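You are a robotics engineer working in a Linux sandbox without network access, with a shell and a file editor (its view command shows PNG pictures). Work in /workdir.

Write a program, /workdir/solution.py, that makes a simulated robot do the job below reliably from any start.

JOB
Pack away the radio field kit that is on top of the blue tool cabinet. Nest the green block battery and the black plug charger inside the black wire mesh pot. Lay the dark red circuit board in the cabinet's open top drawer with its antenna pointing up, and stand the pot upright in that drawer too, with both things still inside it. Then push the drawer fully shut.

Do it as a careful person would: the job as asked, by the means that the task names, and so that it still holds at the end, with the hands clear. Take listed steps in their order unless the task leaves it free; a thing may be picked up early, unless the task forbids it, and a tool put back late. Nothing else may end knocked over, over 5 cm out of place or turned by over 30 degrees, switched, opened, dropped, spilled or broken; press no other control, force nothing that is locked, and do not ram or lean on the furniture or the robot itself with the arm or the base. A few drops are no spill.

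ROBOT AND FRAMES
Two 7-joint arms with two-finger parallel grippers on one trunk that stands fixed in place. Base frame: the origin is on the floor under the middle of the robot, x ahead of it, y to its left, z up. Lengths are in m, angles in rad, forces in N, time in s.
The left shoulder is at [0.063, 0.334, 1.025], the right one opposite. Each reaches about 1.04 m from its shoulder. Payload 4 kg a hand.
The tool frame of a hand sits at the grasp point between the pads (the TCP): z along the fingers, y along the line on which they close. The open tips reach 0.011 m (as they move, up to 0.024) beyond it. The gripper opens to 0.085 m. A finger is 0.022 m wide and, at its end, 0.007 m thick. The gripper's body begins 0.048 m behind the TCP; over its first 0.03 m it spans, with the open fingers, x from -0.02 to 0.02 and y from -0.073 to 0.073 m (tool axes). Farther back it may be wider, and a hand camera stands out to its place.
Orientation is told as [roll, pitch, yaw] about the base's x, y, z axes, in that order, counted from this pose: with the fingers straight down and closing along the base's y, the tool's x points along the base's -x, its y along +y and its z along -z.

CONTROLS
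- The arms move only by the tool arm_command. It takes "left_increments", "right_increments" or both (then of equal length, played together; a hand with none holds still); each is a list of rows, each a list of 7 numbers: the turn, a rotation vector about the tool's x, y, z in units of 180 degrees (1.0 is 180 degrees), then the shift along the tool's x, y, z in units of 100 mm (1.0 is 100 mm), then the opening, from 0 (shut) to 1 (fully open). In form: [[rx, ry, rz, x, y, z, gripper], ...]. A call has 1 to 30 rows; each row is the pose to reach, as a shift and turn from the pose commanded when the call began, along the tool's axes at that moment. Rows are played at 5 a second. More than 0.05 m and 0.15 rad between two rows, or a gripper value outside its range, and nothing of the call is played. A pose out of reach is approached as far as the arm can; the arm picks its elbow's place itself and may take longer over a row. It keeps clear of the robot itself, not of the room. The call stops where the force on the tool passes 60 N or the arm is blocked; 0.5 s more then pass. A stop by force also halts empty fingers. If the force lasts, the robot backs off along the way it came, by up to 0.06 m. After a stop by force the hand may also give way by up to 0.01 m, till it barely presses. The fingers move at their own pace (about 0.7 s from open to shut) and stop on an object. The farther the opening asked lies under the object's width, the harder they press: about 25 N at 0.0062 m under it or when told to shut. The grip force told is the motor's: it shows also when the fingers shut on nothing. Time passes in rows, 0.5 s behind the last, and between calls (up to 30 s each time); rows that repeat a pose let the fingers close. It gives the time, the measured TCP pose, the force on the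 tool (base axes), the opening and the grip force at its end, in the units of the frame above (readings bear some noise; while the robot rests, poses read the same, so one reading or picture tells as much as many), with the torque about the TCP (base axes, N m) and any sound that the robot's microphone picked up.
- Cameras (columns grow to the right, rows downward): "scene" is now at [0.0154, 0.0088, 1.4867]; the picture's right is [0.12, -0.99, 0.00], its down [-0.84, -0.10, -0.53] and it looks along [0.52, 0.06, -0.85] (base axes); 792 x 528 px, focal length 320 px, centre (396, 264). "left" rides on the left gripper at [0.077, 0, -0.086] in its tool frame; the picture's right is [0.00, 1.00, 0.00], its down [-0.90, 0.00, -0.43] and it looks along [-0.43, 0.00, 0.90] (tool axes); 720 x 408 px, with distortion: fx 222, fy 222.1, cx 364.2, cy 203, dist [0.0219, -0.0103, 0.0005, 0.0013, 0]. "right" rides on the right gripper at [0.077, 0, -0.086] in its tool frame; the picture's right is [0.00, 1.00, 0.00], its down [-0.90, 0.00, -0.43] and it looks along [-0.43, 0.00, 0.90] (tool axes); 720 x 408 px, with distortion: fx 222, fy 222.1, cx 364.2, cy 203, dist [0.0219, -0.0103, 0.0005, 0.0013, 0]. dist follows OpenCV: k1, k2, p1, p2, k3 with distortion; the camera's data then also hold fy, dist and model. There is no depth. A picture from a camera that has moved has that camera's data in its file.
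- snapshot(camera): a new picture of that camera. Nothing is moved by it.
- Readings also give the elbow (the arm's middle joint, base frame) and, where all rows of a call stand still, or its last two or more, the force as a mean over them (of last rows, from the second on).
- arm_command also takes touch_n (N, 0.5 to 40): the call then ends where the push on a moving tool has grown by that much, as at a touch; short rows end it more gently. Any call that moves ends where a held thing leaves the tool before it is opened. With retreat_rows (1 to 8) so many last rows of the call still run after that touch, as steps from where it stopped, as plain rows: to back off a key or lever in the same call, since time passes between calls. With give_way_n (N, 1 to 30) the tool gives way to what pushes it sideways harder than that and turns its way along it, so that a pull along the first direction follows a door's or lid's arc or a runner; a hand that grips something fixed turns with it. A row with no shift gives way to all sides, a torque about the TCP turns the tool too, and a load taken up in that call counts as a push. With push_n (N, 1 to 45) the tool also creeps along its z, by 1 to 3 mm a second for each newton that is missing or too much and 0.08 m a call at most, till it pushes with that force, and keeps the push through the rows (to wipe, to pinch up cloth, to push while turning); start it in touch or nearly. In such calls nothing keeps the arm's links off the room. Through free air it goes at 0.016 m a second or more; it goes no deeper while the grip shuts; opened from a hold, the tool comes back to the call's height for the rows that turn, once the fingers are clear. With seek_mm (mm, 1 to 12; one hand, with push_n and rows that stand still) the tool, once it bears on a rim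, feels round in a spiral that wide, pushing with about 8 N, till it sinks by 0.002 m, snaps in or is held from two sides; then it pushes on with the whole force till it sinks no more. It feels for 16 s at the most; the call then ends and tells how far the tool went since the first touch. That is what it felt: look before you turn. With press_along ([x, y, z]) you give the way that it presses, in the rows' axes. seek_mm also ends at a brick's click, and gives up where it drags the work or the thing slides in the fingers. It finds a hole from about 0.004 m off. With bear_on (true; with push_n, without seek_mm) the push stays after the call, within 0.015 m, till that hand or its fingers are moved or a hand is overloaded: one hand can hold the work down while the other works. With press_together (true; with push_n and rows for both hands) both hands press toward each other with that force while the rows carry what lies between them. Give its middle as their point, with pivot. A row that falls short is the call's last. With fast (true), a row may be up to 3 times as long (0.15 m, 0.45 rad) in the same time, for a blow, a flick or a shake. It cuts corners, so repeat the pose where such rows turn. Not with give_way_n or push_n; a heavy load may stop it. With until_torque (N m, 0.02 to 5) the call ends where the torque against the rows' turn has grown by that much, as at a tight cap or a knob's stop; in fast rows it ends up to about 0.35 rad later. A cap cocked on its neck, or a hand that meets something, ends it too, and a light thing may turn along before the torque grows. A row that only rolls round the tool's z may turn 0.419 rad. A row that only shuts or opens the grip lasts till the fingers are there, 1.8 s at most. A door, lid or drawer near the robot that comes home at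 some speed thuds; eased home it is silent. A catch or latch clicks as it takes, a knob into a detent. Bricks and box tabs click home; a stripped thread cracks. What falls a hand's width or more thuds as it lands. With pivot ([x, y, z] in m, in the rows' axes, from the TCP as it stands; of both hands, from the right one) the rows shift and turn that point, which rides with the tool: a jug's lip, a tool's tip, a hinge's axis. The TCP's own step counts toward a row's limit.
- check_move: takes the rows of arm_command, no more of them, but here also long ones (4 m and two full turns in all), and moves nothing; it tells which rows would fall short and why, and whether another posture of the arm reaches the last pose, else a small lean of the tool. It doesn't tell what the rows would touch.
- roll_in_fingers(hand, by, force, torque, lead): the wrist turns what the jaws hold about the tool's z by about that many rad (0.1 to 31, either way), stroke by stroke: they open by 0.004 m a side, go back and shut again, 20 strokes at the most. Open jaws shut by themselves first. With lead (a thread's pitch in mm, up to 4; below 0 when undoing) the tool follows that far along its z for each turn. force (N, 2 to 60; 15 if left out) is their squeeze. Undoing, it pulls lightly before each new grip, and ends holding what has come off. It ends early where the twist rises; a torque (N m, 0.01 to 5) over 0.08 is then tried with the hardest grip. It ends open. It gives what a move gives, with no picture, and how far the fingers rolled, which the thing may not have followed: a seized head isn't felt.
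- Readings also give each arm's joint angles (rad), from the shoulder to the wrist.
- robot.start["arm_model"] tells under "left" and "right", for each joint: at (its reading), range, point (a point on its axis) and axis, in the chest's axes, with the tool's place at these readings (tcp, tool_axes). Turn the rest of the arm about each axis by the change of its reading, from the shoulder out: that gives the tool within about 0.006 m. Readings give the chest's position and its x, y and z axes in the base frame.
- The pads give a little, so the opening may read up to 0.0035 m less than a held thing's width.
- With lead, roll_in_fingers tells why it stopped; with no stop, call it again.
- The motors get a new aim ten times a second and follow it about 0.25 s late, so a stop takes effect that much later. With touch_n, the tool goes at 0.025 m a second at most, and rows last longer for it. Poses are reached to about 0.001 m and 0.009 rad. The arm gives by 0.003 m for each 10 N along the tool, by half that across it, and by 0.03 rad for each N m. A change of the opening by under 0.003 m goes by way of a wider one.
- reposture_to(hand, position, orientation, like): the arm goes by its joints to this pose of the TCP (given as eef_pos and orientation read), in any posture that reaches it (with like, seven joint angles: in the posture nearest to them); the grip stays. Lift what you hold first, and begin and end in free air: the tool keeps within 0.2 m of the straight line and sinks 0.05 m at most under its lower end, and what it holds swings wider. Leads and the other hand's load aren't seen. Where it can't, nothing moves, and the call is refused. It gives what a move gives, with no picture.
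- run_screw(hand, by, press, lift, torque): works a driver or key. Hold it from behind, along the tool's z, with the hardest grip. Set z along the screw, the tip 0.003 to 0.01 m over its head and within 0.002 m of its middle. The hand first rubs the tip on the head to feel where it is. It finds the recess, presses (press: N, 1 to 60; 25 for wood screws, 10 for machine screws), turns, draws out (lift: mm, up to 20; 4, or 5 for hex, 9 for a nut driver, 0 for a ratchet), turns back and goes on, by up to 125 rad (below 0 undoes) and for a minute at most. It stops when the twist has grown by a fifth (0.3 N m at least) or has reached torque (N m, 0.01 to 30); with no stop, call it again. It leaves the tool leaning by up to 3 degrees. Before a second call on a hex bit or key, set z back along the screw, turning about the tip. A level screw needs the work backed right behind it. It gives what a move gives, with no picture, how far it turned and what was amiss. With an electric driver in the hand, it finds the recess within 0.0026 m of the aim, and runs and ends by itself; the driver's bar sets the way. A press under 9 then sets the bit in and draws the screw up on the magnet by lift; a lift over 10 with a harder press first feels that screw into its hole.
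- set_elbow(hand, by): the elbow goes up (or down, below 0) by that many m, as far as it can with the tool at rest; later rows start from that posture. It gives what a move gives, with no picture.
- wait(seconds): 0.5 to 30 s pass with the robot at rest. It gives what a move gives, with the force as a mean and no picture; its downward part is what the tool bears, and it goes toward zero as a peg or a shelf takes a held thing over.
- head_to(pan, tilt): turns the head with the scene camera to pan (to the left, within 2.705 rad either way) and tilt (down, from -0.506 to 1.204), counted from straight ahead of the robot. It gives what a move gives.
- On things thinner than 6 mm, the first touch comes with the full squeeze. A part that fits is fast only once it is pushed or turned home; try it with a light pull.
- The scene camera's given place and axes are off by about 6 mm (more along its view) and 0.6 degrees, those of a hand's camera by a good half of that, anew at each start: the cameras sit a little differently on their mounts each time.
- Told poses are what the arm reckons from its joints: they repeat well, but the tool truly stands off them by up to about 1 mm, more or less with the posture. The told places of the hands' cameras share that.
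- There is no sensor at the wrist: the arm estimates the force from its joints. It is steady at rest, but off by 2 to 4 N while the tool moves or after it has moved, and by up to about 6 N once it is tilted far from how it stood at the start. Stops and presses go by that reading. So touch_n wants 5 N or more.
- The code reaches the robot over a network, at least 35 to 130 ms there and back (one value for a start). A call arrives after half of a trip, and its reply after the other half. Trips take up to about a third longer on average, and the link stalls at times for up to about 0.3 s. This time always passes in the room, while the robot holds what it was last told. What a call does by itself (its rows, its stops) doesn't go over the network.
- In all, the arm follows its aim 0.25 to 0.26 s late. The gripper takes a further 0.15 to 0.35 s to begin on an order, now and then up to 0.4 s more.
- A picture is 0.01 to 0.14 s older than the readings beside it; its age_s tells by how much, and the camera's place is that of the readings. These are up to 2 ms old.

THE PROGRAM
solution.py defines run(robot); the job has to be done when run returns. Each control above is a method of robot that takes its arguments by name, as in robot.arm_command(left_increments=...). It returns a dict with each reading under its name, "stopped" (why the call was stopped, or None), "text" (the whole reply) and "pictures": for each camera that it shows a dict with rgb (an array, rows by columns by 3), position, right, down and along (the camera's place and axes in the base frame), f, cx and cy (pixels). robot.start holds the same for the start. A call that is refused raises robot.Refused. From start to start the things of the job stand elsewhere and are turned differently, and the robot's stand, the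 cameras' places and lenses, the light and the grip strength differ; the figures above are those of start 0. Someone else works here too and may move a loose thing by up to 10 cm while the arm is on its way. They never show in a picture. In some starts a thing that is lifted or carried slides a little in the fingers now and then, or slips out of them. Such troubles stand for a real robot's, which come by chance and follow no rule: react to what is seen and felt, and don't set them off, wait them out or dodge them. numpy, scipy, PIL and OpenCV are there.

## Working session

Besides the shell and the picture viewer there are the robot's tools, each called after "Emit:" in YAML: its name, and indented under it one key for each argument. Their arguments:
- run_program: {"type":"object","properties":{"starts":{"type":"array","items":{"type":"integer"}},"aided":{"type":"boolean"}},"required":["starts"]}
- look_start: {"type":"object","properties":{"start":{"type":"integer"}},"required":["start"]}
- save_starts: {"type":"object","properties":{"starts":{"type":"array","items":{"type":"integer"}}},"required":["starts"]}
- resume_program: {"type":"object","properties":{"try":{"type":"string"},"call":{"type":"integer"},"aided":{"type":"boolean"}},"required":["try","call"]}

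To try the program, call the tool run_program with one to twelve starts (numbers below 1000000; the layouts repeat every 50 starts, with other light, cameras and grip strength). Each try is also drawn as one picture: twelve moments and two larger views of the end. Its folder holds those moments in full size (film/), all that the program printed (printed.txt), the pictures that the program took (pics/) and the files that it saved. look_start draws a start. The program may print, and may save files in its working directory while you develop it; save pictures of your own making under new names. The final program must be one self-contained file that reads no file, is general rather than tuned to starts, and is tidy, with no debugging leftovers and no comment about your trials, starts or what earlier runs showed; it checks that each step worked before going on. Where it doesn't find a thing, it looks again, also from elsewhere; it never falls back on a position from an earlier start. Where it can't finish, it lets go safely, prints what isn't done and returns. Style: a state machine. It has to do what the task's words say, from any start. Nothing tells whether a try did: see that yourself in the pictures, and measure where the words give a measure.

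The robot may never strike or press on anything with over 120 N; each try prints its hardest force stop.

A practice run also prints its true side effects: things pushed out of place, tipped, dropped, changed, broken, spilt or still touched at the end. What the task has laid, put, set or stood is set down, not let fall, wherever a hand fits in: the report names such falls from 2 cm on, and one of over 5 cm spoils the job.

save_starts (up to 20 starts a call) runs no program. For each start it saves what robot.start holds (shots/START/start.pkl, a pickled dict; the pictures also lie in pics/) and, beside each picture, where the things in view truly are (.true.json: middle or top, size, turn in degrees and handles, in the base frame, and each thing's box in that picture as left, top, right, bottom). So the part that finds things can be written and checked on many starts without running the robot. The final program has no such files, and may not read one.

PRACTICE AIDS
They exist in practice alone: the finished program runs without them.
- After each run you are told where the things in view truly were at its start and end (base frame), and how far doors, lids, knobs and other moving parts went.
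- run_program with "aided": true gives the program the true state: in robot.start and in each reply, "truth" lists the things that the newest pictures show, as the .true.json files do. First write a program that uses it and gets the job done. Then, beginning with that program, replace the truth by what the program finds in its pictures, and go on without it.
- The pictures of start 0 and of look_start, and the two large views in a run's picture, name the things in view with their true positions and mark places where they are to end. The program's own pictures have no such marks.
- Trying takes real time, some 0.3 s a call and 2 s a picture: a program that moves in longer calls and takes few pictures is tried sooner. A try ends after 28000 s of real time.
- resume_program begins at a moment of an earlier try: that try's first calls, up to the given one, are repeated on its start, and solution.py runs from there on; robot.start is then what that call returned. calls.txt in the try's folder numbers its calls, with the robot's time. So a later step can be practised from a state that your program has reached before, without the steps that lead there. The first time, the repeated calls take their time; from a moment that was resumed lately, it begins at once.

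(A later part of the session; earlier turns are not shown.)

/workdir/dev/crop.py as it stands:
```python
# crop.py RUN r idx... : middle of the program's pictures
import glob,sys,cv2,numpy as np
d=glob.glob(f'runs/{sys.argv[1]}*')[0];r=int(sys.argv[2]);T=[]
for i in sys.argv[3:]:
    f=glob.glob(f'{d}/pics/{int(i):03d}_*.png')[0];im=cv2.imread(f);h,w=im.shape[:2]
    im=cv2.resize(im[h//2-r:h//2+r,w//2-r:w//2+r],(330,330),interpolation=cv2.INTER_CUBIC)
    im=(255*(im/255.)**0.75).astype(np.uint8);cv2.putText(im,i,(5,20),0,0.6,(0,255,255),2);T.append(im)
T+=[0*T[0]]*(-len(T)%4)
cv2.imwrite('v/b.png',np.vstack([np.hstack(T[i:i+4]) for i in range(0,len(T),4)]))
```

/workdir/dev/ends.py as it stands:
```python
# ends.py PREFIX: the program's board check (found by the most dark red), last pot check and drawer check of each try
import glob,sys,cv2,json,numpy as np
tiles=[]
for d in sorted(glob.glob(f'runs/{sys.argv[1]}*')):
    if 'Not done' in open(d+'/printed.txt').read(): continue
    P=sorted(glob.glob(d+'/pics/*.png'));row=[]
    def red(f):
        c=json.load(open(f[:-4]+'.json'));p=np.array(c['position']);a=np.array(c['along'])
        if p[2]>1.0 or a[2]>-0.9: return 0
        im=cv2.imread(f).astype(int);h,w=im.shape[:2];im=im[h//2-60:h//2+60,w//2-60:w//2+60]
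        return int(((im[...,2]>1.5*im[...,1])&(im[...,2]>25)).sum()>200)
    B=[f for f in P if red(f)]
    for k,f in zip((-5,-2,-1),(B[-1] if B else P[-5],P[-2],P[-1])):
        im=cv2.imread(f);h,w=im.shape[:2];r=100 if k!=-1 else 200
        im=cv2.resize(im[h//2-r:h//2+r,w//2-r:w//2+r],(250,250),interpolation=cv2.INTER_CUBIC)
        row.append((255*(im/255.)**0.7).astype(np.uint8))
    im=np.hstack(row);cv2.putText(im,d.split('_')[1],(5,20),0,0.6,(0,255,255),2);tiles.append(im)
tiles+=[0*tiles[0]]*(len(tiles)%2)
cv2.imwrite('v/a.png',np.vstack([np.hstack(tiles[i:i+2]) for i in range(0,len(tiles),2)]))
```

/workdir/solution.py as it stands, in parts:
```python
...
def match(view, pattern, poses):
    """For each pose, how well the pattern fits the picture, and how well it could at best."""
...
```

View /workdir/v/a.png

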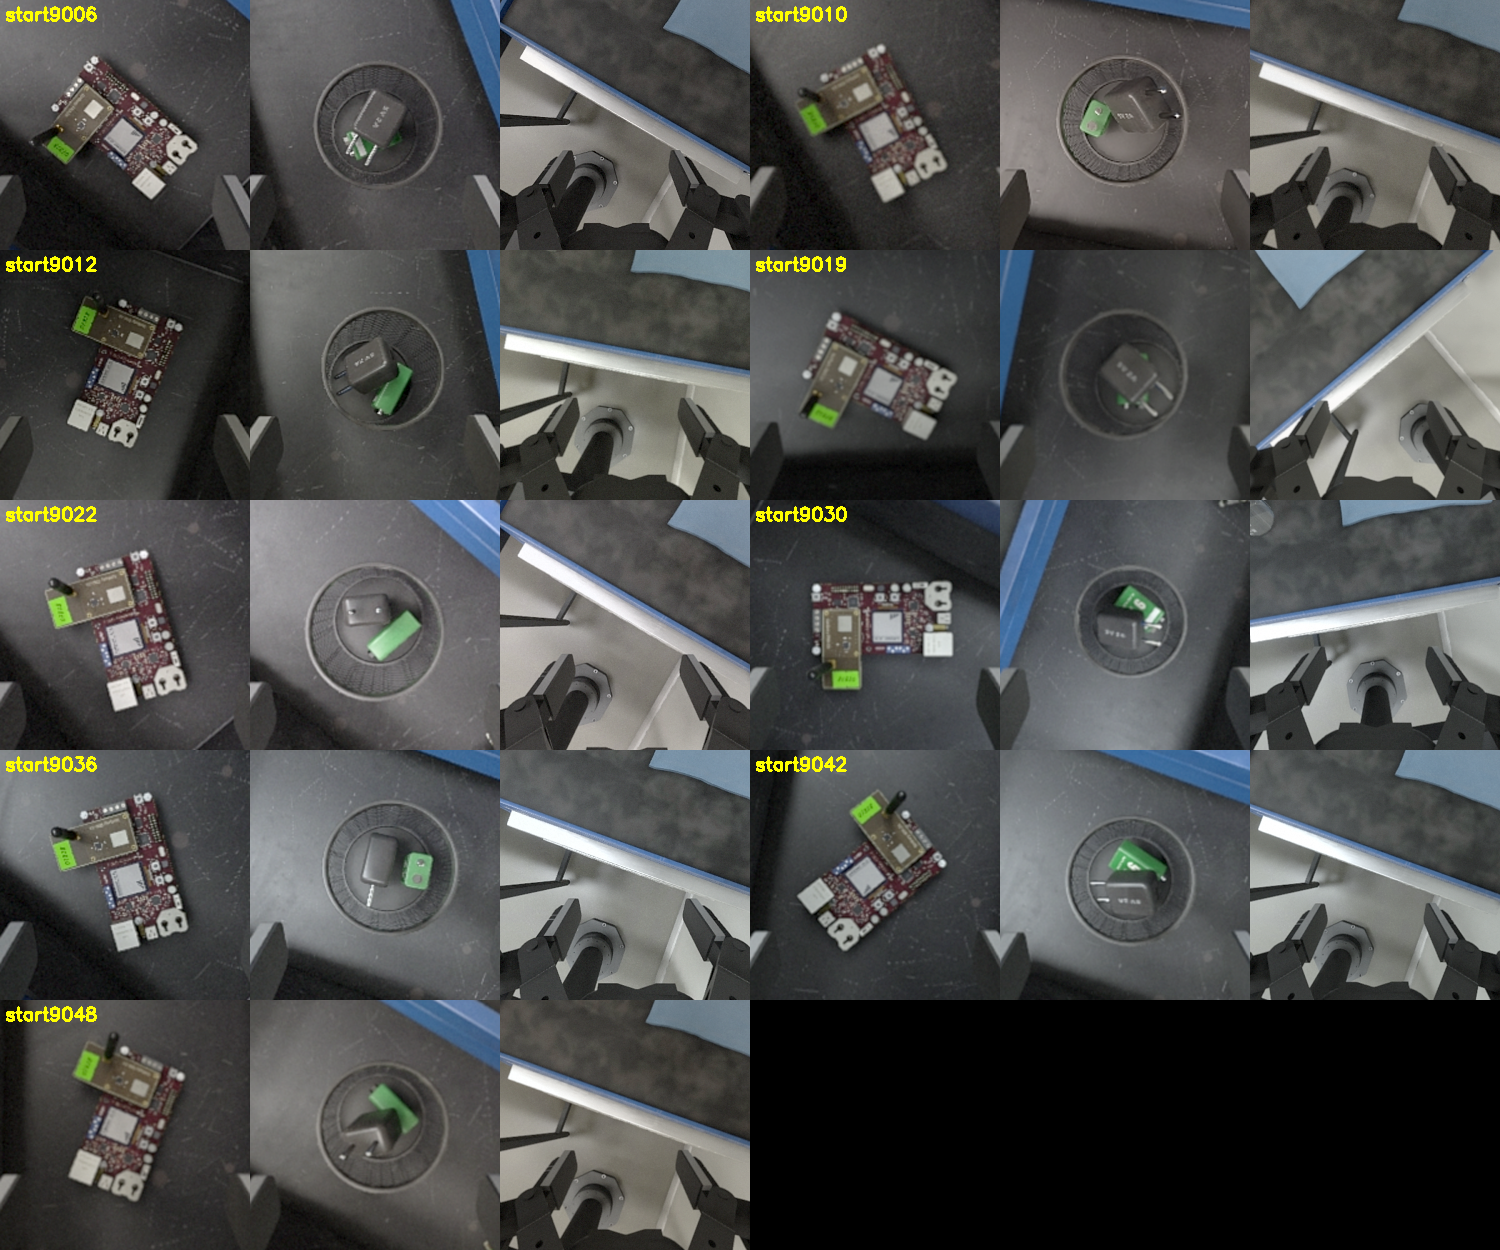

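Emit:
run_program:
  starts: [10003,10007,10011,10017,10020,10030,10044,10045,10048,10037]
  aided: false

```text
start 10003: the program ran to its end; ended at 400 s after 185 calls; force stops 0; side effects: none; picture: runs/039_start10003/film.png
truly, at the start (base frame, m): block battery middle [0.751, -0.043, 0.874], turned 8.0 degrees; pen pot middle [0.913, 0.105, 0.899], turned -177.0 degrees; plug charger middle [0.682, 0.209, 0.862], turned 140.0 degrees; dark red radio development board middle [0.744, -0.197, 0.858], turned 159.0 degrees; top tool cabinet drawer inside top [0.666, 0.01, 0.706], turned -90.0 degrees; top tool cabinet drawer middle [0.569, 0.01, 0.741], slid to 0.2 (shut 0.0, open 0.375); stub antenna middle [0.722, -0.146, 0.896], turned 159.0 degrees; radio module middle [0.731, -0.159, 0.867], turned 159.0 degrees; TARE key middle [0.611, 0.447, 0.822], slid to -0.0 (shut 0.0, open 0.002)
truly, at the end (base frame, m): block battery middle [0.791, 0.031, 0.719], turned 106.0 degrees; pen pot middle [0.789, 0.045, 0.755], turned 168.0 degrees; plug charger middle [0.78, 0.06, 0.741], turned -172.0 degrees; dark red radio development board middle [0.756, -0.164, 0.714], turned 175.0 degrees; top tool cabinet drawer middle [0.769, 0.01, 0.741], slid to -0.0 (shut 0.0, open 0.375); TARE key middle [0.611, 0.447, 0.822], slid to -0.0 (shut 0.0, open 0.002)
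truly, parts that move: top tool cabinet drawer slides from 0 (shut) to 375 (open) mm: 200 at the start, -0 to 200 on the way, -0 at the end; TARE key slides from 0 (shut) to 2 (open) mm: -0 at the start, -0 to -0 on the way, -0 at the end; hot plate switch turns from -12 (shut) to 12 (open) degrees: -12 at the start, -12 to -12 on the way, -12 at the end; hot plate heat knob turns from -120 (shut) to 120 (open) degrees: -0 at the start, -0 to -0 on the way, -0 at the end; hot plate cooling rotor turns from 0 (shut) to 360 (open) degrees: 0 at the start, 0 to 0 on the way, 0 at the end; second tool cabinet drawer slides from 0 (shut) to 375 (open) mm: 0 at the start, 0 to 0 on the way, 0 at the end
The pot is on a handier spot.
The battery is in the pot.
The pot is on a handier spot.
The charger is in the pot.
The circuit board is in the drawer.
The pot is in the drawer.
The drawer is shut, and the job is done.

start 10007: the program ran to its end; ended at 286 s after 128 calls; force stops 0; side effects: none; picture: runs/039_start10007/film.png
truly, at the start (base frame, m): block battery middle [0.6, -0.039, 0.874], turned -169.0 degrees; pen pot middle [0.56, -0.223, 0.899], turned -13.0 degrees; plug charger middle [0.678, 0.011, 0.862], turned -147.0 degrees; dark red radio development board middle [0.582, -0.357, 0.859], turned 146.0 degrees; top tool cabinet drawer inside top [0.516, -0.09, 0.706], turned -90.0 degrees; top tool cabinet drawer middle [0.419, -0.09, 0.741], slid to 0.2 (shut 0.0, open 0.375); stub antenna middle [0.573, -0.302, 0.896], turned 146.0 degrees; radio module middle [0.579, -0.316, 0.867], turned 146.0 degrees; empty beaker middle [0.7, 0.11, 0.897], turned -90.0 degrees
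truly, at the end (base frame, m): top tool cabinet drawer middle [0.619, -0.09, 0.741], slid to 0.0 (shut 0.0, open 0.375); TARE key middle [0.461, 0.347, 0.822], slid to -0.0 (shut 0.0, open 0.002); parts scale middle [0.515, 0.385, 0.811], turned -90.0 degrees; purple pasted board middle [0.515, 0.54, 0.801], turned -78.0 degrees
truly, parts that move: top tool cabinet drawer slides from 0 (shut) to 375 (open) mm: 200 at the start, -0 to 200 on the way, 0 at the end; TARE key slides from 0 (shut) to 2 (open) mm: -0 at the start, -0 to -0 on the way, -0 at the end; hot plate switch turns from -12 (shut) to 12 (open) degrees: -12 at the start, -12 to -12 on the way, -12 at the end; hot plate heat knob turns from -120 (shut) to 120 (open) degrees: -0 at the start, -0 to -0 on the way, -0 at the end
The battery is in the pot.
The charger is in the pot.
The circuit board is in the drawer.
The pot is in the drawer.
The drawer is shut, and the job is done.

start 10011: the program ran to its end; ended at 384 s after 187 calls; force stops 0; side effects: none; picture: runs/039_start10011/film.png
truly, at the start (base frame, m): block battery middle [0.713, 0.251, 0.874], turned -71.0 degrees; pen pot middle [0.604, -0.142, 0.899], turned 164.0 degrees; plug charger middle [0.643, 0.164, 0.862], turned 71.0 degrees; dark red radio development board middle [0.641, -0.287, 0.858], turned -163.0 degrees; top tool cabinet drawer inside top [0.566, -0.04, 0.706], turned -90.0 degrees; top tool cabinet drawer middle [0.469, -0.04, 0.741], slid to 0.2 (shut 0.0, open 0.375); stub antenna middle [0.593, -0.26, 0.896], turned -163.0 degrees; radio module middle [0.608, -0.264, 0.867], turned -163.0 degrees; TARE key middle [0.511, 0.397, 0.822], slid to -0.0 (shut 0.0, open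 0.002); empty beaker middle [0.75, 0.16, 0.897], turned -90.0 degrees; parts scale middle [0.565, 0.435, 0.811], turned -90.0 degrees
truly, at the end (base frame, m): top tool cabinet drawer middle [0.669, -0.04, 0.741], slid to -0.0 (shut 0.0, open 0.375); TARE key middle [0.511, 0.397, 0.822], slid to -0.0 (shut 0.0, open 0.002); parts scale middle [0.565, 0.435, 0.811], turned -90.0 degrees
truly, parts that move: top tool cabinet drawer slides from 0 (shut) to 375 (open) mm: 200 at the start, -0 to 200 on the way, -0 at the end; TARE key slides from 0 (shut) to 2 (open) mm: -0 at the start, -0 to -0 on the way, -0 at the end; hot plate switch turns from -12 (shut) to 12 (open) degrees: -12 at the start, -12 to -12 on the way, -12 at the end; hot plate heat knob turns from -120 (shut) to 120 (open) degrees: -0 at the start, -0 to -0 on the way, -0 at the end; hot plate cooling rotor turns from 0 (shut) to 360 (open) degrees: 0 at the start, 0 to 0 on the way, 0 at the end
The battery is in the pot.
The charger is in the pot.
The circuit board is in the drawer.
CARRY: the right arm did not get through: stopped in row 1 (right hand): the held thing left the tool; the commanded pose is now the measured one
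The pot is in the drawer.
The drawer is shut, and the job is done.

start 10017: the program ran to its end; ended at 401 s after 188 calls; force stops 0; side effects: none; picture: runs/039_start10017/film.png
truly, at the start (base frame, m): block battery middle [0.543, -0.021, 0.874], turned 106.0 degrees; pen pot middle [0.768, 0.004, 0.899], turned 0.0 degrees; plug charger middle [0.634, -0.006, 0.862], turned -62.0 degrees; dark red radio development board middle [0.566, -0.266, 0.858], turned -41.0 degrees; top tool cabinet drawer inside top [0.516, -0.09, 0.706], turned -90.0 degrees; top tool cabinet drawer middle [0.419, -0.09, 0.741], slid to 0.2 (shut 0.0, open 0.375); empty beaker middle [0.7, 0.11, 0.897], turned -90.0 degrees; TARE key middle [0.461, 0.347, 0.822], slid to -0.0 (shut 0.0, open 0.002); stub antenna middle [0.569, -0.321, 0.896], turned -41.0 degrees; radio module middle [0.565, -0.306, 0.867], turned -41.0 degrees; parts scale middle [0.515, 0.385, 0.811], turned -90.0 degrees
truly, at the end (base frame, m): block battery middle [0.633, 0.088, 0.735], turned 78.0 degrees; pen pot middle [0.637, 0.085, 0.755], turned 62.0 degrees; plug charger middle [0.639, 0.077, 0.77], turned 168.0 degrees; dark red radio development board middle [0.609, -0.231, 0.714], turned -11.0 degrees; top tool cabinet drawer middle [0.619, -0.09, 0.741], slid to -0.0 (shut 0.0, open 0.375); TARE key middle [0.461, 0.347, 0.822], slid to -0.0 (shut 0.0, open 0.002); parts scale middle [0.515, 0.385, 0.811], turned -90.0 degrees; purple pasted board middle [0.515, 0.54, 0.801], turned -78.0 degrees
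truly, parts that move: top tool cabinet drawer slides from 0 (shut) to 375 (open) mm: 200 at the start, -0 to 200 on the way, -0 at the end; TARE key slides from 0 (shut) to 2 (open) mm: -0 at the start, -0 to -0 on the way, -0 at the end; hot plate switch turns from -12 (shut) to 12 (open) degrees: -12 at the start, -12 to -12 on the way, -12 at the end; hot plate heat knob turns from -120 (shut) to 120 (open) degrees: -0 at the start, -0 to -0 on the way, -0 at the end; BTN1 button slides from 0 (shut) to 1 (open) mm: -0 at the start, -0 to -0 on the way, -0 at the end; hot plate cooling rotor turns from 0 (shut) to 360 (open) degrees: 0 at the start, 0 to 0 on the way, 0 at the end
The battery is in the pot.
The charger is in the pot.
The circuit board is in the drawer.
GRASP: the fingers did not get the pot
The pot is in the drawer.
The drawer is shut, and the job is done.

start 10020: the program ran to its end; ended at 313 s after 141 calls; force stops 0; side effects: none; picture: runs/039_start10020/film.png
truly, at the start (base frame, m): block battery middle [0.64, 0.062, 0.874], turned -15.0 degrees; pen pot middle [0.622, -0.094, 0.899], turned 47.0 degrees; plug charger middle [0.595, 0.122, 0.862], turned -153.0 degrees; dark red radio development board middle [0.631, -0.2, 0.858], turned -90.0 degrees; top tool cabinet drawer inside top [0.566, -0.04, 0.706], turned -90.0 degrees; top tool cabinet drawer middle [0.469, -0.04, 0.741], slid to 0.2 (shut 0.0, open 0.375); stub antenna middle [0.591, -0.238, 0.896], turned -90.0 degrees; radio module middle [0.599, -0.225, 0.867], turned -90.0 degrees; TARE key middle [0.511, 0.397, 0.822], slid to -0.0 (shut 0.0, open 0.002); empty beaker middle [0.75, 0.16, 0.897], turned -90.0 degrees; parts scale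 middle [0.565, 0.435, 0.811], turned -90.0 degrees
truly, at the end (base frame, m): top tool cabinet drawer middle [0.669, -0.04, 0.741], slid to -0.0 (shut 0.0, open 0.375); TARE key middle [0.511, 0.397, 0.822], slid to -0.0 (shut 0.0, open 0.002); parts scale middle [0.565, 0.435, 0.811], turned -90.0 degrees
truly, parts that move: top tool cabinet drawer slides from 0 (shut) to 375 (open) mm: 200 at the start, -0 to 200 on the way, -0 at the end; TARE key slides from 0 (shut) to 2 (open) mm: -0 at the start, -0 to -0 on the way, -0 at the end; hot plate switch turns from -12 (shut) to 12 (open) degrees: -12 at the start, -12 to -12 on the way, -12 at the end; hot plate heat knob turns from -120 (shut) to 120 (open) degrees: -0 at the start, -0 to -0 on the way, -0 at the end
The battery is in the pot.
The charger is in the pot.
The circuit board is in the drawer.
The pot is in the drawer.
The drawer is shut, and the job is done.

start 10030: the program ran to its end; ended at 317 s after 133 calls; force stops 0; side effects: none; picture: runs/039_start10030/film.png
truly, at the start (base frame, m): block battery middle [0.821, -0.034, 0.874], turned -76.0 degrees; pen pot middle [0.698, -0.001, 0.899], turned 102.0 degrees; plug charger middle [0.599, 0.141, 0.862], turned -98.0 degrees; dark red radio development board middle [0.588, -0.127, 0.858], turned -180.0 degrees; top tool cabinet drawer inside top [0.566, -0.09, 0.706], turned -90.0 degrees; top tool cabinet drawer middle [0.469, -0.09, 0.741], slid to 0.2 (shut 0.0, open 0.375); stub antenna middle [0.55, -0.087, 0.896], turned -180.0 degrees; radio module middle [0.562, -0.096, 0.867], turned -180.0 degrees
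truly, at the end (base frame, m): top tool cabinet drawer middle [0.669, -0.09, 0.741], slid to -0.0 (shut 0.0, open 0.375); TARE key middle [0.511, 0.347, 0.822], slid to -0.0 (shut 0.0, open 0.002); parts scale middle [0.565, 0.385, 0.811], turned -90.0 degrees; purple pasted board middle [0.565, 0.54, 0.801], turned -78.0 degrees
truly, parts that move: top tool cabinet drawer slides from 0 (shut) to 375 (open) mm: 200 at the start, -0 to 200 on the way, -0 at the end; TARE key slides from 0 (shut) to 2 (open) mm: -0 at the start, -0 to -0 on the way, -0 at the end; hot plate switch turns from -12 (shut) to 12 (open) degrees: -12 at the start, -12 to -12 on the way, -12 at the end; hot plate heat knob turns from -120 (shut) to 120 (open) degrees: -0 at the start, -0 to -0 on the way, -0 at the end
The battery is in the pot.
The charger is in the pot.
The circuit board is in the drawer.
The pot is in the drawer.
The drawer is shut, and the job is done.

start 10044: the program ran to its end; ended at 469 s after 195 calls; force stops 0; side effects: none; picture: runs/039_start10044/film.png
truly, at the start (base frame, m): block battery middle [0.913, 0.146, 0.874], turned 81.0 degrees; pen pot middle [0.83, 0.103, 0.899], turned -82.0 degrees; plug charger middle [0.71, 0.228, 0.862], turned -13.0 degrees; dark red radio development board middle [0.73, -0.183, 0.858], turned 142.0 degrees; top tool cabinet drawer inside top [0.666, 0.01, 0.706], turned -90.0 degrees; top tool cabinet drawer middle [0.569, 0.01, 0.741], slid to 0.2 (shut 0.0, open 0.375); stub antenna middle [0.725, -0.128, 0.896], turned 142.0 degrees
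truly, at the end (base frame, m): top tool cabinet drawer middle [0.769, 0.01, 0.741], slid to -0.0 (shut 0.0, open 0.375); TARE key middle [0.611, 0.447, 0.822], slid to -0.0 (shut 0.0, open 0.002)
truly, parts that move: top tool cabinet drawer slides from 0 (shut) to 375 (open) mm: 200 at the start, -0 to 200 on the way, -0 at the end; TARE key slides from 0 (shut) to 2 (open) mm: -0 at the start, -0 to -0 on the way, -0 at the end; hot plate switch turns from -12 (shut) to 12 (open) degrees: -12 at the start, -12 to -12 on the way, -12 at the end; hot plate heat knob turns from -120 (shut) to 120 (open) degrees: -0 at the start, -0 to -0 on the way, -0 at the end; hot plate cooling rotor turns from 0 (shut) to 360 (open) degrees: 0 at the start, 0 to 0 on the way, 0 at the end; development board RESET button slides from 0 (shut) to 1 (open) mm: -0 at the start, -0 to -0 on the way, -0 at the end; second tool cabinet drawer slides from 0 (shut) to 375 (open) mm: 0 at the start, 0 to 0 on the way, 0 at the end
The pot is on a handier spot.
The battery is on a handier spot.
The battery is in the pot.
The charger is in the pot.
The circuit board is in the drawer.
The pot is in the drawer.
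The drawer is shut, and the job is done.

start 10045: the program ran to its end; ended at 414 s after 197 calls; force stops 0; side effects: none; picture: runs/039_start10045/film.png
truly, at the start (base frame, m): block battery middle [0.968, 0.063, 0.874], turned 40.0 degrees; pen pot middle [0.888, 0.062, 0.899], turned 179.0 degrees; plug charger middle [0.733, 0.197, 0.862], turned -114.0 degrees; dark red radio development board middle [0.748, -0.226, 0.859], turned -123.0 degrees; top tool cabinet drawer inside top [0.716, -0.04, 0.706], turned -90.0 degrees; top tool cabinet drawer middle [0.619, -0.04, 0.741], slid to 0.2 (shut 0.0, open 0.375); stub antenna middle [0.696, -0.236, 0.899], turned -123.0 degrees; radio module middle [0.709, -0.23, 0.869], turned -123.0 degrees
truly, at the end (base frame, m): block battery middle [0.847, -0.027, 0.724], turned 23.0 degrees; pen pot middle [0.843, -0.008, 0.755], turned 159.0 degrees; plug charger middle [0.831, 0.001, 0.741], turned -157.0 degrees; dark red radio development board middle [0.807, -0.217, 0.714], turned -167.0 degrees; top tool cabinet drawer middle [0.819, -0.04, 0.741], slid to -0.0 (shut 0.0, open 0.375)
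truly, parts that move: top tool cabinet drawer slides from 0 (shut) to 375 (open) mm: 200 at the start, -0 to 200 on the way, -0 at the end; TARE key slides from 0 (shut) to 2 (open) mm: -0 at the start, -0 to -0 on the way, -0 at the end; hot plate switch turns from -12 (shut) to 12 (open) degrees: -12 at the start, -12 to -12 on the way, -12 at the end; hot plate heat knob turns from -120 (shut) to 120 (open) degrees: -0 at the start, -0 to -0 on the way, -0 at the end; second tool cabinet drawer slides from 0 (shut) to 375 (open) mm: 0 at the start, 0 to 0 on the way, 0 at the end
The pot is on a handier spot.
The battery is in the pot.
The charger is in the pot.
The circuit board is in the drawer.
CARRY: the right arm did not get through: stopped in row 1 (right hand): the held thing left the tool; the commanded pose is now the measured one
The pot is in the drawer.
The drawer is shut, and the job is done.

start 10048: the program ran to its end; ended at 514 s after 239 calls; force stops 0; side effects: none; picture: runs/039_start10048/film.png
truly, at the start (base frame, m): block battery middle [0.94, 0.045, 0.874], turned -126.0 degrees; pen pot middle [0.749, -0.039, 0.899], turned 108.0 degrees; plug charger middle [0.896, 0.261, 0.862], turned 159.0 degrees; dark red radio development board middle [0.796, -0.171, 0.858], turned 173.0 degrees; top tool cabinet drawer inside top [0.716, -0.04, 0.706], turned -90.0 degrees; top tool cabinet drawer middle [0.619, -0.04, 0.741], slid to 0.2 (shut 0.0, open 0.375)
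truly, at the end (base frame, m): block battery middle [0.856, 0.067, 0.719], turned 20.0 degrees; pen pot middle [0.845, 0.063, 0.755], turned 129.0 degrees; plug charger middle [0.829, 0.061, 0.741], turned 159.0 degrees; dark red radio development board middle [0.822, -0.144, 0.714], turned 157.0 degrees; top tool cabinet drawer middle [0.819, -0.04, 0.741], slid to -0.0 (shut 0.0, open 0.375)
truly, parts that move: top tool cabinet drawer slides from 0 (shut) to 375 (open) mm: 200 at the start, -0 to 200 on the way, -0 at the end; TARE key slides from 0 (shut) to 2 (open) mm: -0 at the start, -0 to -0 on the way, -0 at the end; hot plate switch turns from -12 (shut) to 12 (open) degrees: -12 at the start, -12 to -12 on the way, -12 at the end; hot plate heat knob turns from -120 (shut) to 120 (open) degrees: -0 at the start, -0 to -0 on the way, -0 at the end; hot plate cooling rotor turns from 0 (shut) to 360 (open) degrees: 0 at the start, 0 to 0 on the way, 0 at the end; fourth tool cabinet drawer slides from 0 (shut) to 375 (open) mm: 0 at the start, 0 to 0 on the way, 0 at the end; second tool cabinet drawer slides from 0 (shut) to 375 (open) mm: 0 at the start, 0 to 0 on the way, 0 at the end
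The battery is in the pot.
The charger is on a handier spot.
The charger is in the pot.
The circuit board is in the drawer.
GRASP: the fingers did not get the pot
CARRY: the right arm did not get through: stopped in row 10 (right hand): the held thing left the tool; the commanded pose is now the measured one
The pot is in the drawer.
The drawer is shut, and the job is done.

start 10037: the program ran to its end; ended at 331 s after 140 calls; force stops 0; side effects: none; picture: runs/039_start10037/film.png
truly, at the start (base frame, m): block battery middle [0.643, 0.249, 0.874], turned -29.0 degrees; pen pot middle [0.658, -0.027, 0.899], turned 42.0 degrees; plug charger middle [0.731, 0.08, 0.862], turned -92.0 degrees; dark red radio development board middle [0.673, -0.176, 0.858], turned 107.0 degrees; top tool cabinet drawer inside top [0.616, -0.04, 0.706], turned -90.0 degrees; top tool cabinet drawer middle [0.519, -0.04, 0.741], slid to 0.2 (shut 0.0, open 0.375); TARE key middle [0.561, 0.397, 0.822], slid to -0.0 (shut 0.0, open 0.002)
truly, at the end (base frame, m): block battery middle [0.735, 0.033, 0.719], turned 82.0 degrees; pen pot middle [0.738, 0.032, 0.755], turned 55.0 degrees; plug charger middle [0.734, 0.033, 0.74], turned 119.0 degrees; dark red radio development board middle [0.705, -0.178, 0.714], turned 2.0 degrees; top tool cabinet drawer middle [0.719, -0.04, 0.741], slid to -0.0 (shut 0.0, open 0.375); TARE key middle [0.561, 0.397, 0.822], slid to -0.0 (shut 0.0, open 0.002)
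truly, parts that move: top tool cabinet drawer slides from 0 (shut) to 375 (open) mm: 200 at the start, -0 to 200 on the way, -0 at the end; TARE key slides from 0 (shut) to 2 (open) mm: -0 at the start, -0 to -0 on the way, -0 at the end; hot plate switch turns from -12 (shut) to 12 (open) degrees: -12 at the start, -12 to -12 on the way, -12 at the end; hot plate heat knob turns from -120 (shut) to 120 (open) degrees: -0 at the start, -0 to -0 on the way, -0 at the end; hot plate cooling rotor turns from 0 (shut) to 360 (open) degrees: 0 at the start, 0 to 0 on the way, 0 at the end
The battery is in the pot.
The charger is in the pot.
The circuit board is in the drawer.
The pot is in the drawer.
The drawer is shut, and the job is done.
```

```bash
cd /workdir; python3 dev/ends.py 039
```

```text
(no output)
```

View /workdir/v/a.png

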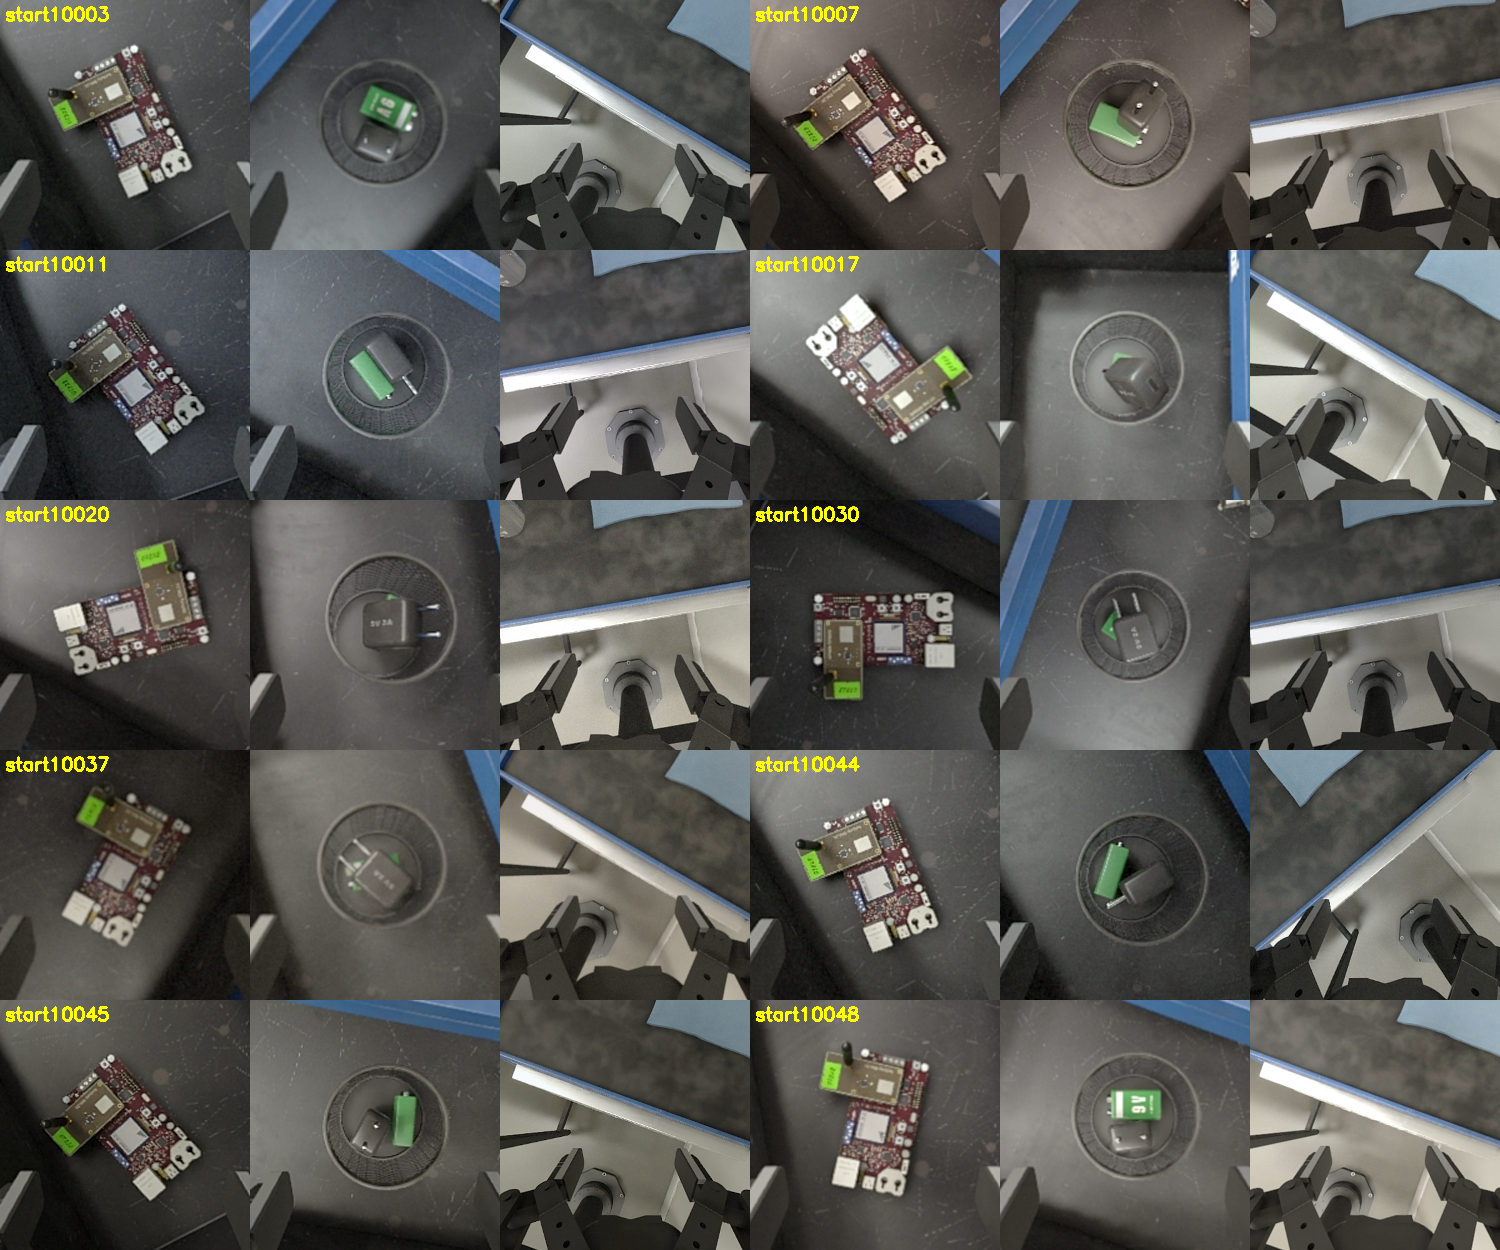

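```bash
cd /workdir; cat src/40_arm.py; for s in 10017 10048; do echo == $s; grep -n "" runs/039_start$s/calls.txt | sed -n '1,3p' | cut -c1-300; done; ls runs/039_start10017/pics | grep png | tr '\n' ' '
```

```text
# ---------------------------------------------------------------------------- moving

FREE, LOADED, LIFTING, SLOW = (0.030, 0.11), (0.018, 0.07), (0.010, 0.05), (0.006, 0.03)  # m and rad a row
TOUCH = 7.0          # N
FALLS_SHORT = 0.012  # m


class Trouble(Exception):
    """A step has not worked out; the state machine takes stock and goes on from there."""


def paced(poses, pace):
    """The path after its first pose, cut into rows of at most that length and turn."""
    steps = np.maximum(length(np.diff(place(poses), axis=0)) / pace[0],
                       length(rotation_vector(inverse(poses[:-1]) @ poses[1:])) / pace[1])
    passed = np.r_[0, np.cumsum(steps + 1e-6)]
    marks = np.linspace(0, passed[-1], int(passed[-1]) + 2)[1:]
    index = np.clip(np.searchsorted(passed, marks) - 1, 0, len(steps) - 1)
    share = (marks - passed[index]) / (steps[index] + 1e-6)
    first, last = poses[index], poses[index + 1]
    return (shift(share[:, None] * (place(last) - place(first))) @ first
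            @ turn(rotation_vector(inverse(first) @ last), share))


class Link:
    """The robot and its latest readings."""

    def __init__(self, robot):
        self.robot, self.readings = robot, robot.start

    def call(self, control, **arguments):
        try:
            reply = getattr(self.robot, control)(**arguments)
        except self.robot.Refused as refusal:
            raise Trouble(f"{control} was refused: {refusal}") from refusal
        self.readings = {**self.readings, **reply}
        return reply


class Arm:
    def __init__(self, link, side):
        self.link, self.side, self.opening = link, side, FULL_OPENING
        self.aim = self.pose  # the pose last commanded, from which the next rows count

    def reading(self, name):
        return np.array(self.link.readings[f"{self.side}_{name}"])

    @property
    def pose(self):
        roll, pitch, yaw = self.reading("orientation")
        return shift(self.reading("eef_pos")) @ turn(Z, yaw) @ turn(Y, pitch) @ turn(X, roll) @ FINGERS_DOWN

    @property
    def width(self):
        return float(self.reading("grip_width"))

    def play(self, poses, **options):
        """One call through these poses; returns why it stopped, if it did."""
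        steps = inverse(self.aim) @ poses
        grips = np.full(len(steps), self.opening / FULL_OPENING)
        rows = np.c_[rotation_vector(steps) / np.pi, place(steps) * 10, grips]
        stopped = self.link.call("arm_command", **{f"{self.side}_increments": rows.tolist()}, **options)["stopped"]
        in_touch = abs(self.reading("ft_force")).max() > TOUCH
        self.aim = poses[-1] if in_touch and not stopped else self.pose
        return stopped

    def grip(self, opening):
        self.opening = float(np.clip(opening, 0, FULL_OPENING))
        for _ in range(2):
            self.play(np.array([self.aim] * 3))

    def move(self, poses, pace):
        """Goes on from here through the poses, keeping the elbow up and off the walls."""
        rows = paced(np.concatenate([[self.aim], poses]), pace)
        turned = np.cumsum(np.r_[0, difference(rows[:-1], rows[1:])[1]])
        calls = max(len(rows) // 28, int(turned[-1] / 1.0)) + 1
        for part in np.array_split(rows, min(calls, len(rows))):
            stopped = self.play(part)
            if stopped or difference(self.pose, part[-1])[0] > FALLS_SHORT:
                raise Trouble(f"the {self.side} arm did not get through: {stopped or 'it fell short'}")
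            if length(self.reading("elbow") - elbow_place(self.side, self.pose)) > 0.055:
                self.link.call("set_elbow", hand=self.side, by=0.3)
                self.aim = self.pose

    def feel(self, pose, force=TOUCH):
        """Goes slowly straight to the pose, or until something is touched; returns the distance left."""
        rows = paced(np.array([self.aim, pose]), SLOW)
        for part in np.array_split(rows, len(rows) // 28 + 1):
            if self.play(part, touch_n=force) or difference(self.pose, part[-1])[0] > FALLS_SHORT:
                break
        return difference(self.pose, pose)[0]

    def rise(self, height):
        """Goes up to that height if it is lower, and toward the shoulder as far as its reach demands."""
        up = height - place(self.pose)[2]
        if up > 0:
            inward = unit((MIRROR[self.side][:3, :3] @ SHOULDER - place(self.pose)) * (1, 1, 0))
            poses = shift(up * Z + np.outer(np.linspace(0, up, 8), inward)) @ self.pose
            self.feel(poses[np.isfinite(strain(self.side, poses)).argmax()], force=2 * TOUCH)

    def reposture(self, pose):
        """Goes to the pose by the joints, and there holds the elbow up."""
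        angles = Rotation.from_matrix((pose @ FINGERS_DOWN)[:3, :3]).as_euler("xyz")
        stopped = self.link.call("reposture_to", hand=self.side, position=place(pose).tolist(),
                                 orientation=angles.tolist(), like=posture(self.side, pose)[0].tolist())["stopped"]
        self.aim = self.pose
        if stopped:
            raise Trouble(f"the {self.side} arm was stopped: {stopped}")
== 10017
1:1 7.2 s reposture_to
2:2 15.7 s reposture_to
3:3 16.8 s head_to
== 10048
1:1 7.2 s reposture_to
2:2 15.6 s reposture_to
3:3 16.8 s head_to
000_left.png 000_right.png 000_scene.png 006_scene.png 012_right.png 017_right.png 026_left.png 031_left.png 038_right.png 043_right.png 056_right.png 067_right.png 075_left.png 083_left.png 089_left.png 092_left.png 098_left.png 108_left.png 117_left.png 123_right.png 127_right.png 142_right.png 148_left.png 151_left.png 159_right.png 163_right.png 168_right.png 174_left.png 178_left.png 185_left.png 191_right.png 194_right.png 209_right.png 223_right.png 
```

```bash
cd /workdir; sed -n '118,175p' runs/039_start10017/calls.txt | cut -c1-200 | tr '\n' ';'; echo; python3 dev/crop.py 039_start10017 150 117 148 151 159 163 168 174 178 185 191 194 209; echo; ls runs/039_start10048/pics | grep png | tr '\n' ' '
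```

```text
118 253.5 s snapshot;119 255.3 s arm_command;120 256.7 s arm_command;121 256.8 s snapshot;122 259.7 s arm_command;123 261.9 s arm_command;124 262.9 s arm_command;125 267.6 s arm_command;126 268.6 s arm_command;127 271.2 s arm_command;128 271.2 s snapshot;129 272.4 s arm_command;130 274.1 s arm_command;131 275.9 s arm_command;132 275.9 s snapshot;133 277.2 s arm_command;134 279.8 s arm_command;135 282.2 s arm_command;136 282.2 s snapshot;137 283.4 s arm_command;138 286.2 s arm_command;139 287.3 s arm_command;140 289.2 s arm_command;141 290.9 s arm_command;142 290.9 s snapshot;143 292.1 s arm_command;144 293.9 s arm_command;145 295.6 s arm_command;146 295.6 s snapshot;147 296.8 s arm_command;148 298.8 s arm_command;149 300.7 s arm_command;150 302.5 s arm_command;151 304.0 s set_elbow;152 304.0 s snapshot;153 321.2 s arm_command;154 324.6 s arm_command;155 325.6 s arm_command;156 330.0 s arm_command;157 330.0 s snapshot;158 331.8 s arm_command;159 333.3 s arm_command;160 333.3 s snapshot;161 336.3 s arm_command;162 338.1 s arm_command;163 339.2 s arm_command;164 340.8 s arm_command;165 345.3 s arm_command;166 347.6 s arm_command;167 350.1 s arm_command;168 351.6 s arm_command;169 352.7 s arm_command;170 355.5 s arm_command;171 357.9 s arm_command;172 359.8 s arm_command;173 359.9 s snapshot;174 362.5 s arm_command;175 365.4 s arm_command;

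000_left.png 000_right.png 000_scene.png 006_scene.png 011_right.png 016_right.png 024_left.png 029_left.png 033_left.png 042_right.png 045_right.png 053_right.png 063_right.png 071_left.png 074_left.png 090_left.png 097_left.png 102_left.png 112_left.png 121_left.png 128_right.png 131_right.png 146_right.png 150_right.png 153_right.png 165_right.png 168_right.png 174_right.png 180_left.png 184_left.png 188_left.png 194_right.png 197_right.png 210_right.png 214_right.png 218_right.png 224_left.png 228_left.png 231_left.png 234_left.png 240_right.png 243_right.png 257_right.png 277_right.png 
```

View /workdir/v/b.png

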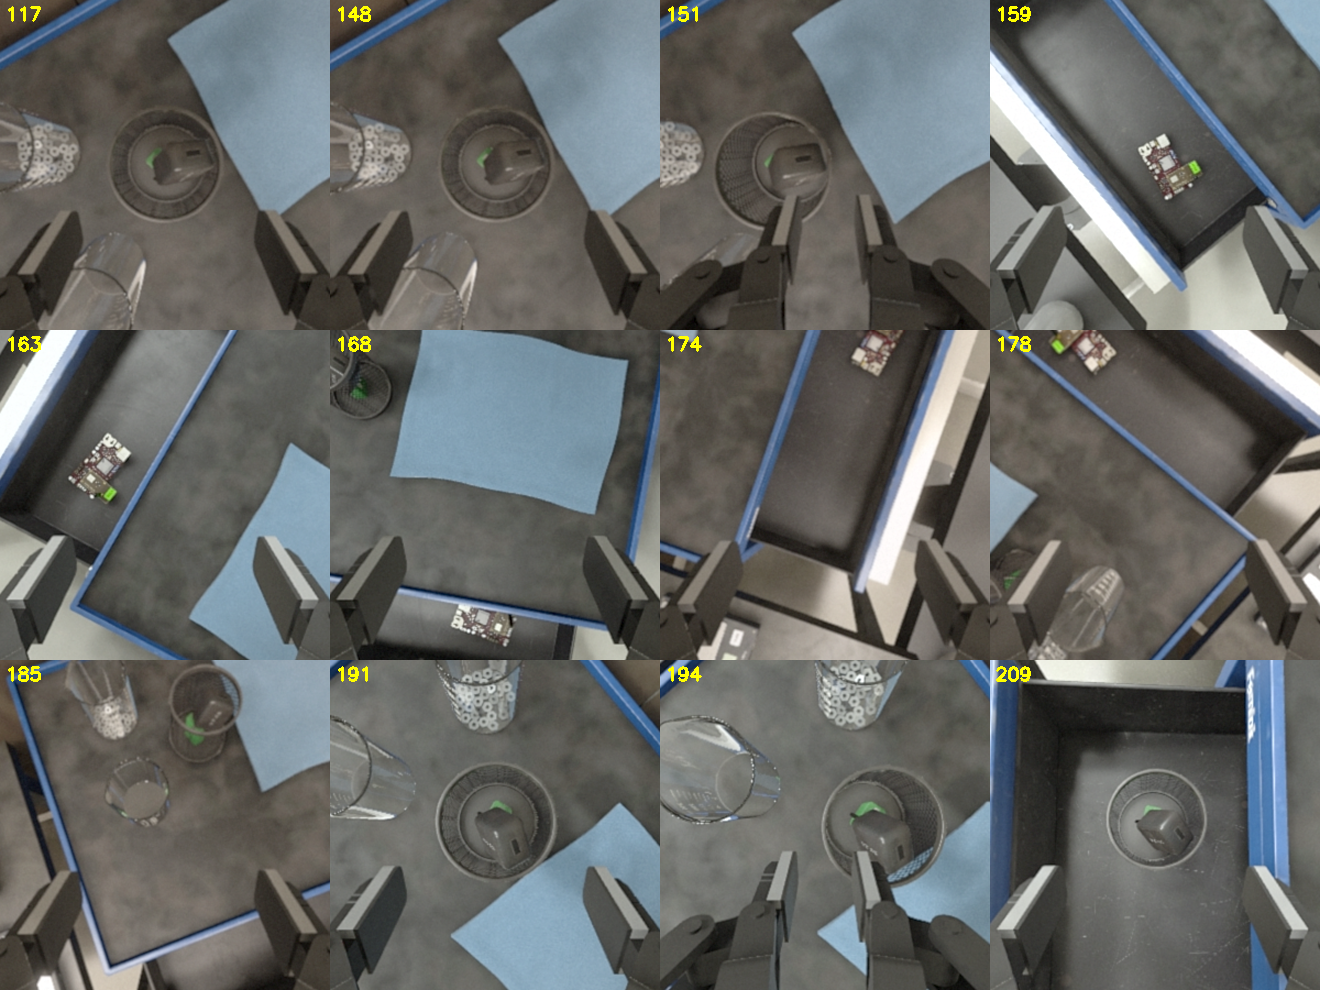

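```bash
cd /workdir; python3 - <<'E'
import glob,re,collections
c=collections.Counter()
for d in glob.glob('runs/*'):
    m=re.match(r'runs/(\d+)_start(\d+)',d)
    if m and m.group(1) in('032','035','036','038','039'): c[int(m.group(2))%50]+=1
print([k for k in range(50) if not c[k]])
E
grep -n -i -E "trial|start [0-9]|debug|truth|open\(|imwrite|earlier|run [0-9]|TODO" solution.py; wc solution.py; python3 -m pyflakes solution.py 2>&1 | head
```

```text
[0, 2, 4, 5, 9, 14, 15, 16, 18, 21, 23, 25, 26, 28, 31, 32, 34, 38, 39]
1044:        trials = slid(poses[:, None], steps * size)
1045:        scores = score(trials.reshape(-1, 4, 4)).reshape(len(poses), -1)
1046:        poses, scores = trials[np.arange(len(poses)), scores.argmax(1)], scores.max(1)
 1851 11260 91598 solution.py
python3.13: No module named pyflakes
```

```bash
cd /workdir; python3 dev/crop.py 039_start10048 150 153 165 168 174 188 194 197 210 234 240 243 257
```

```text
(no output)
```

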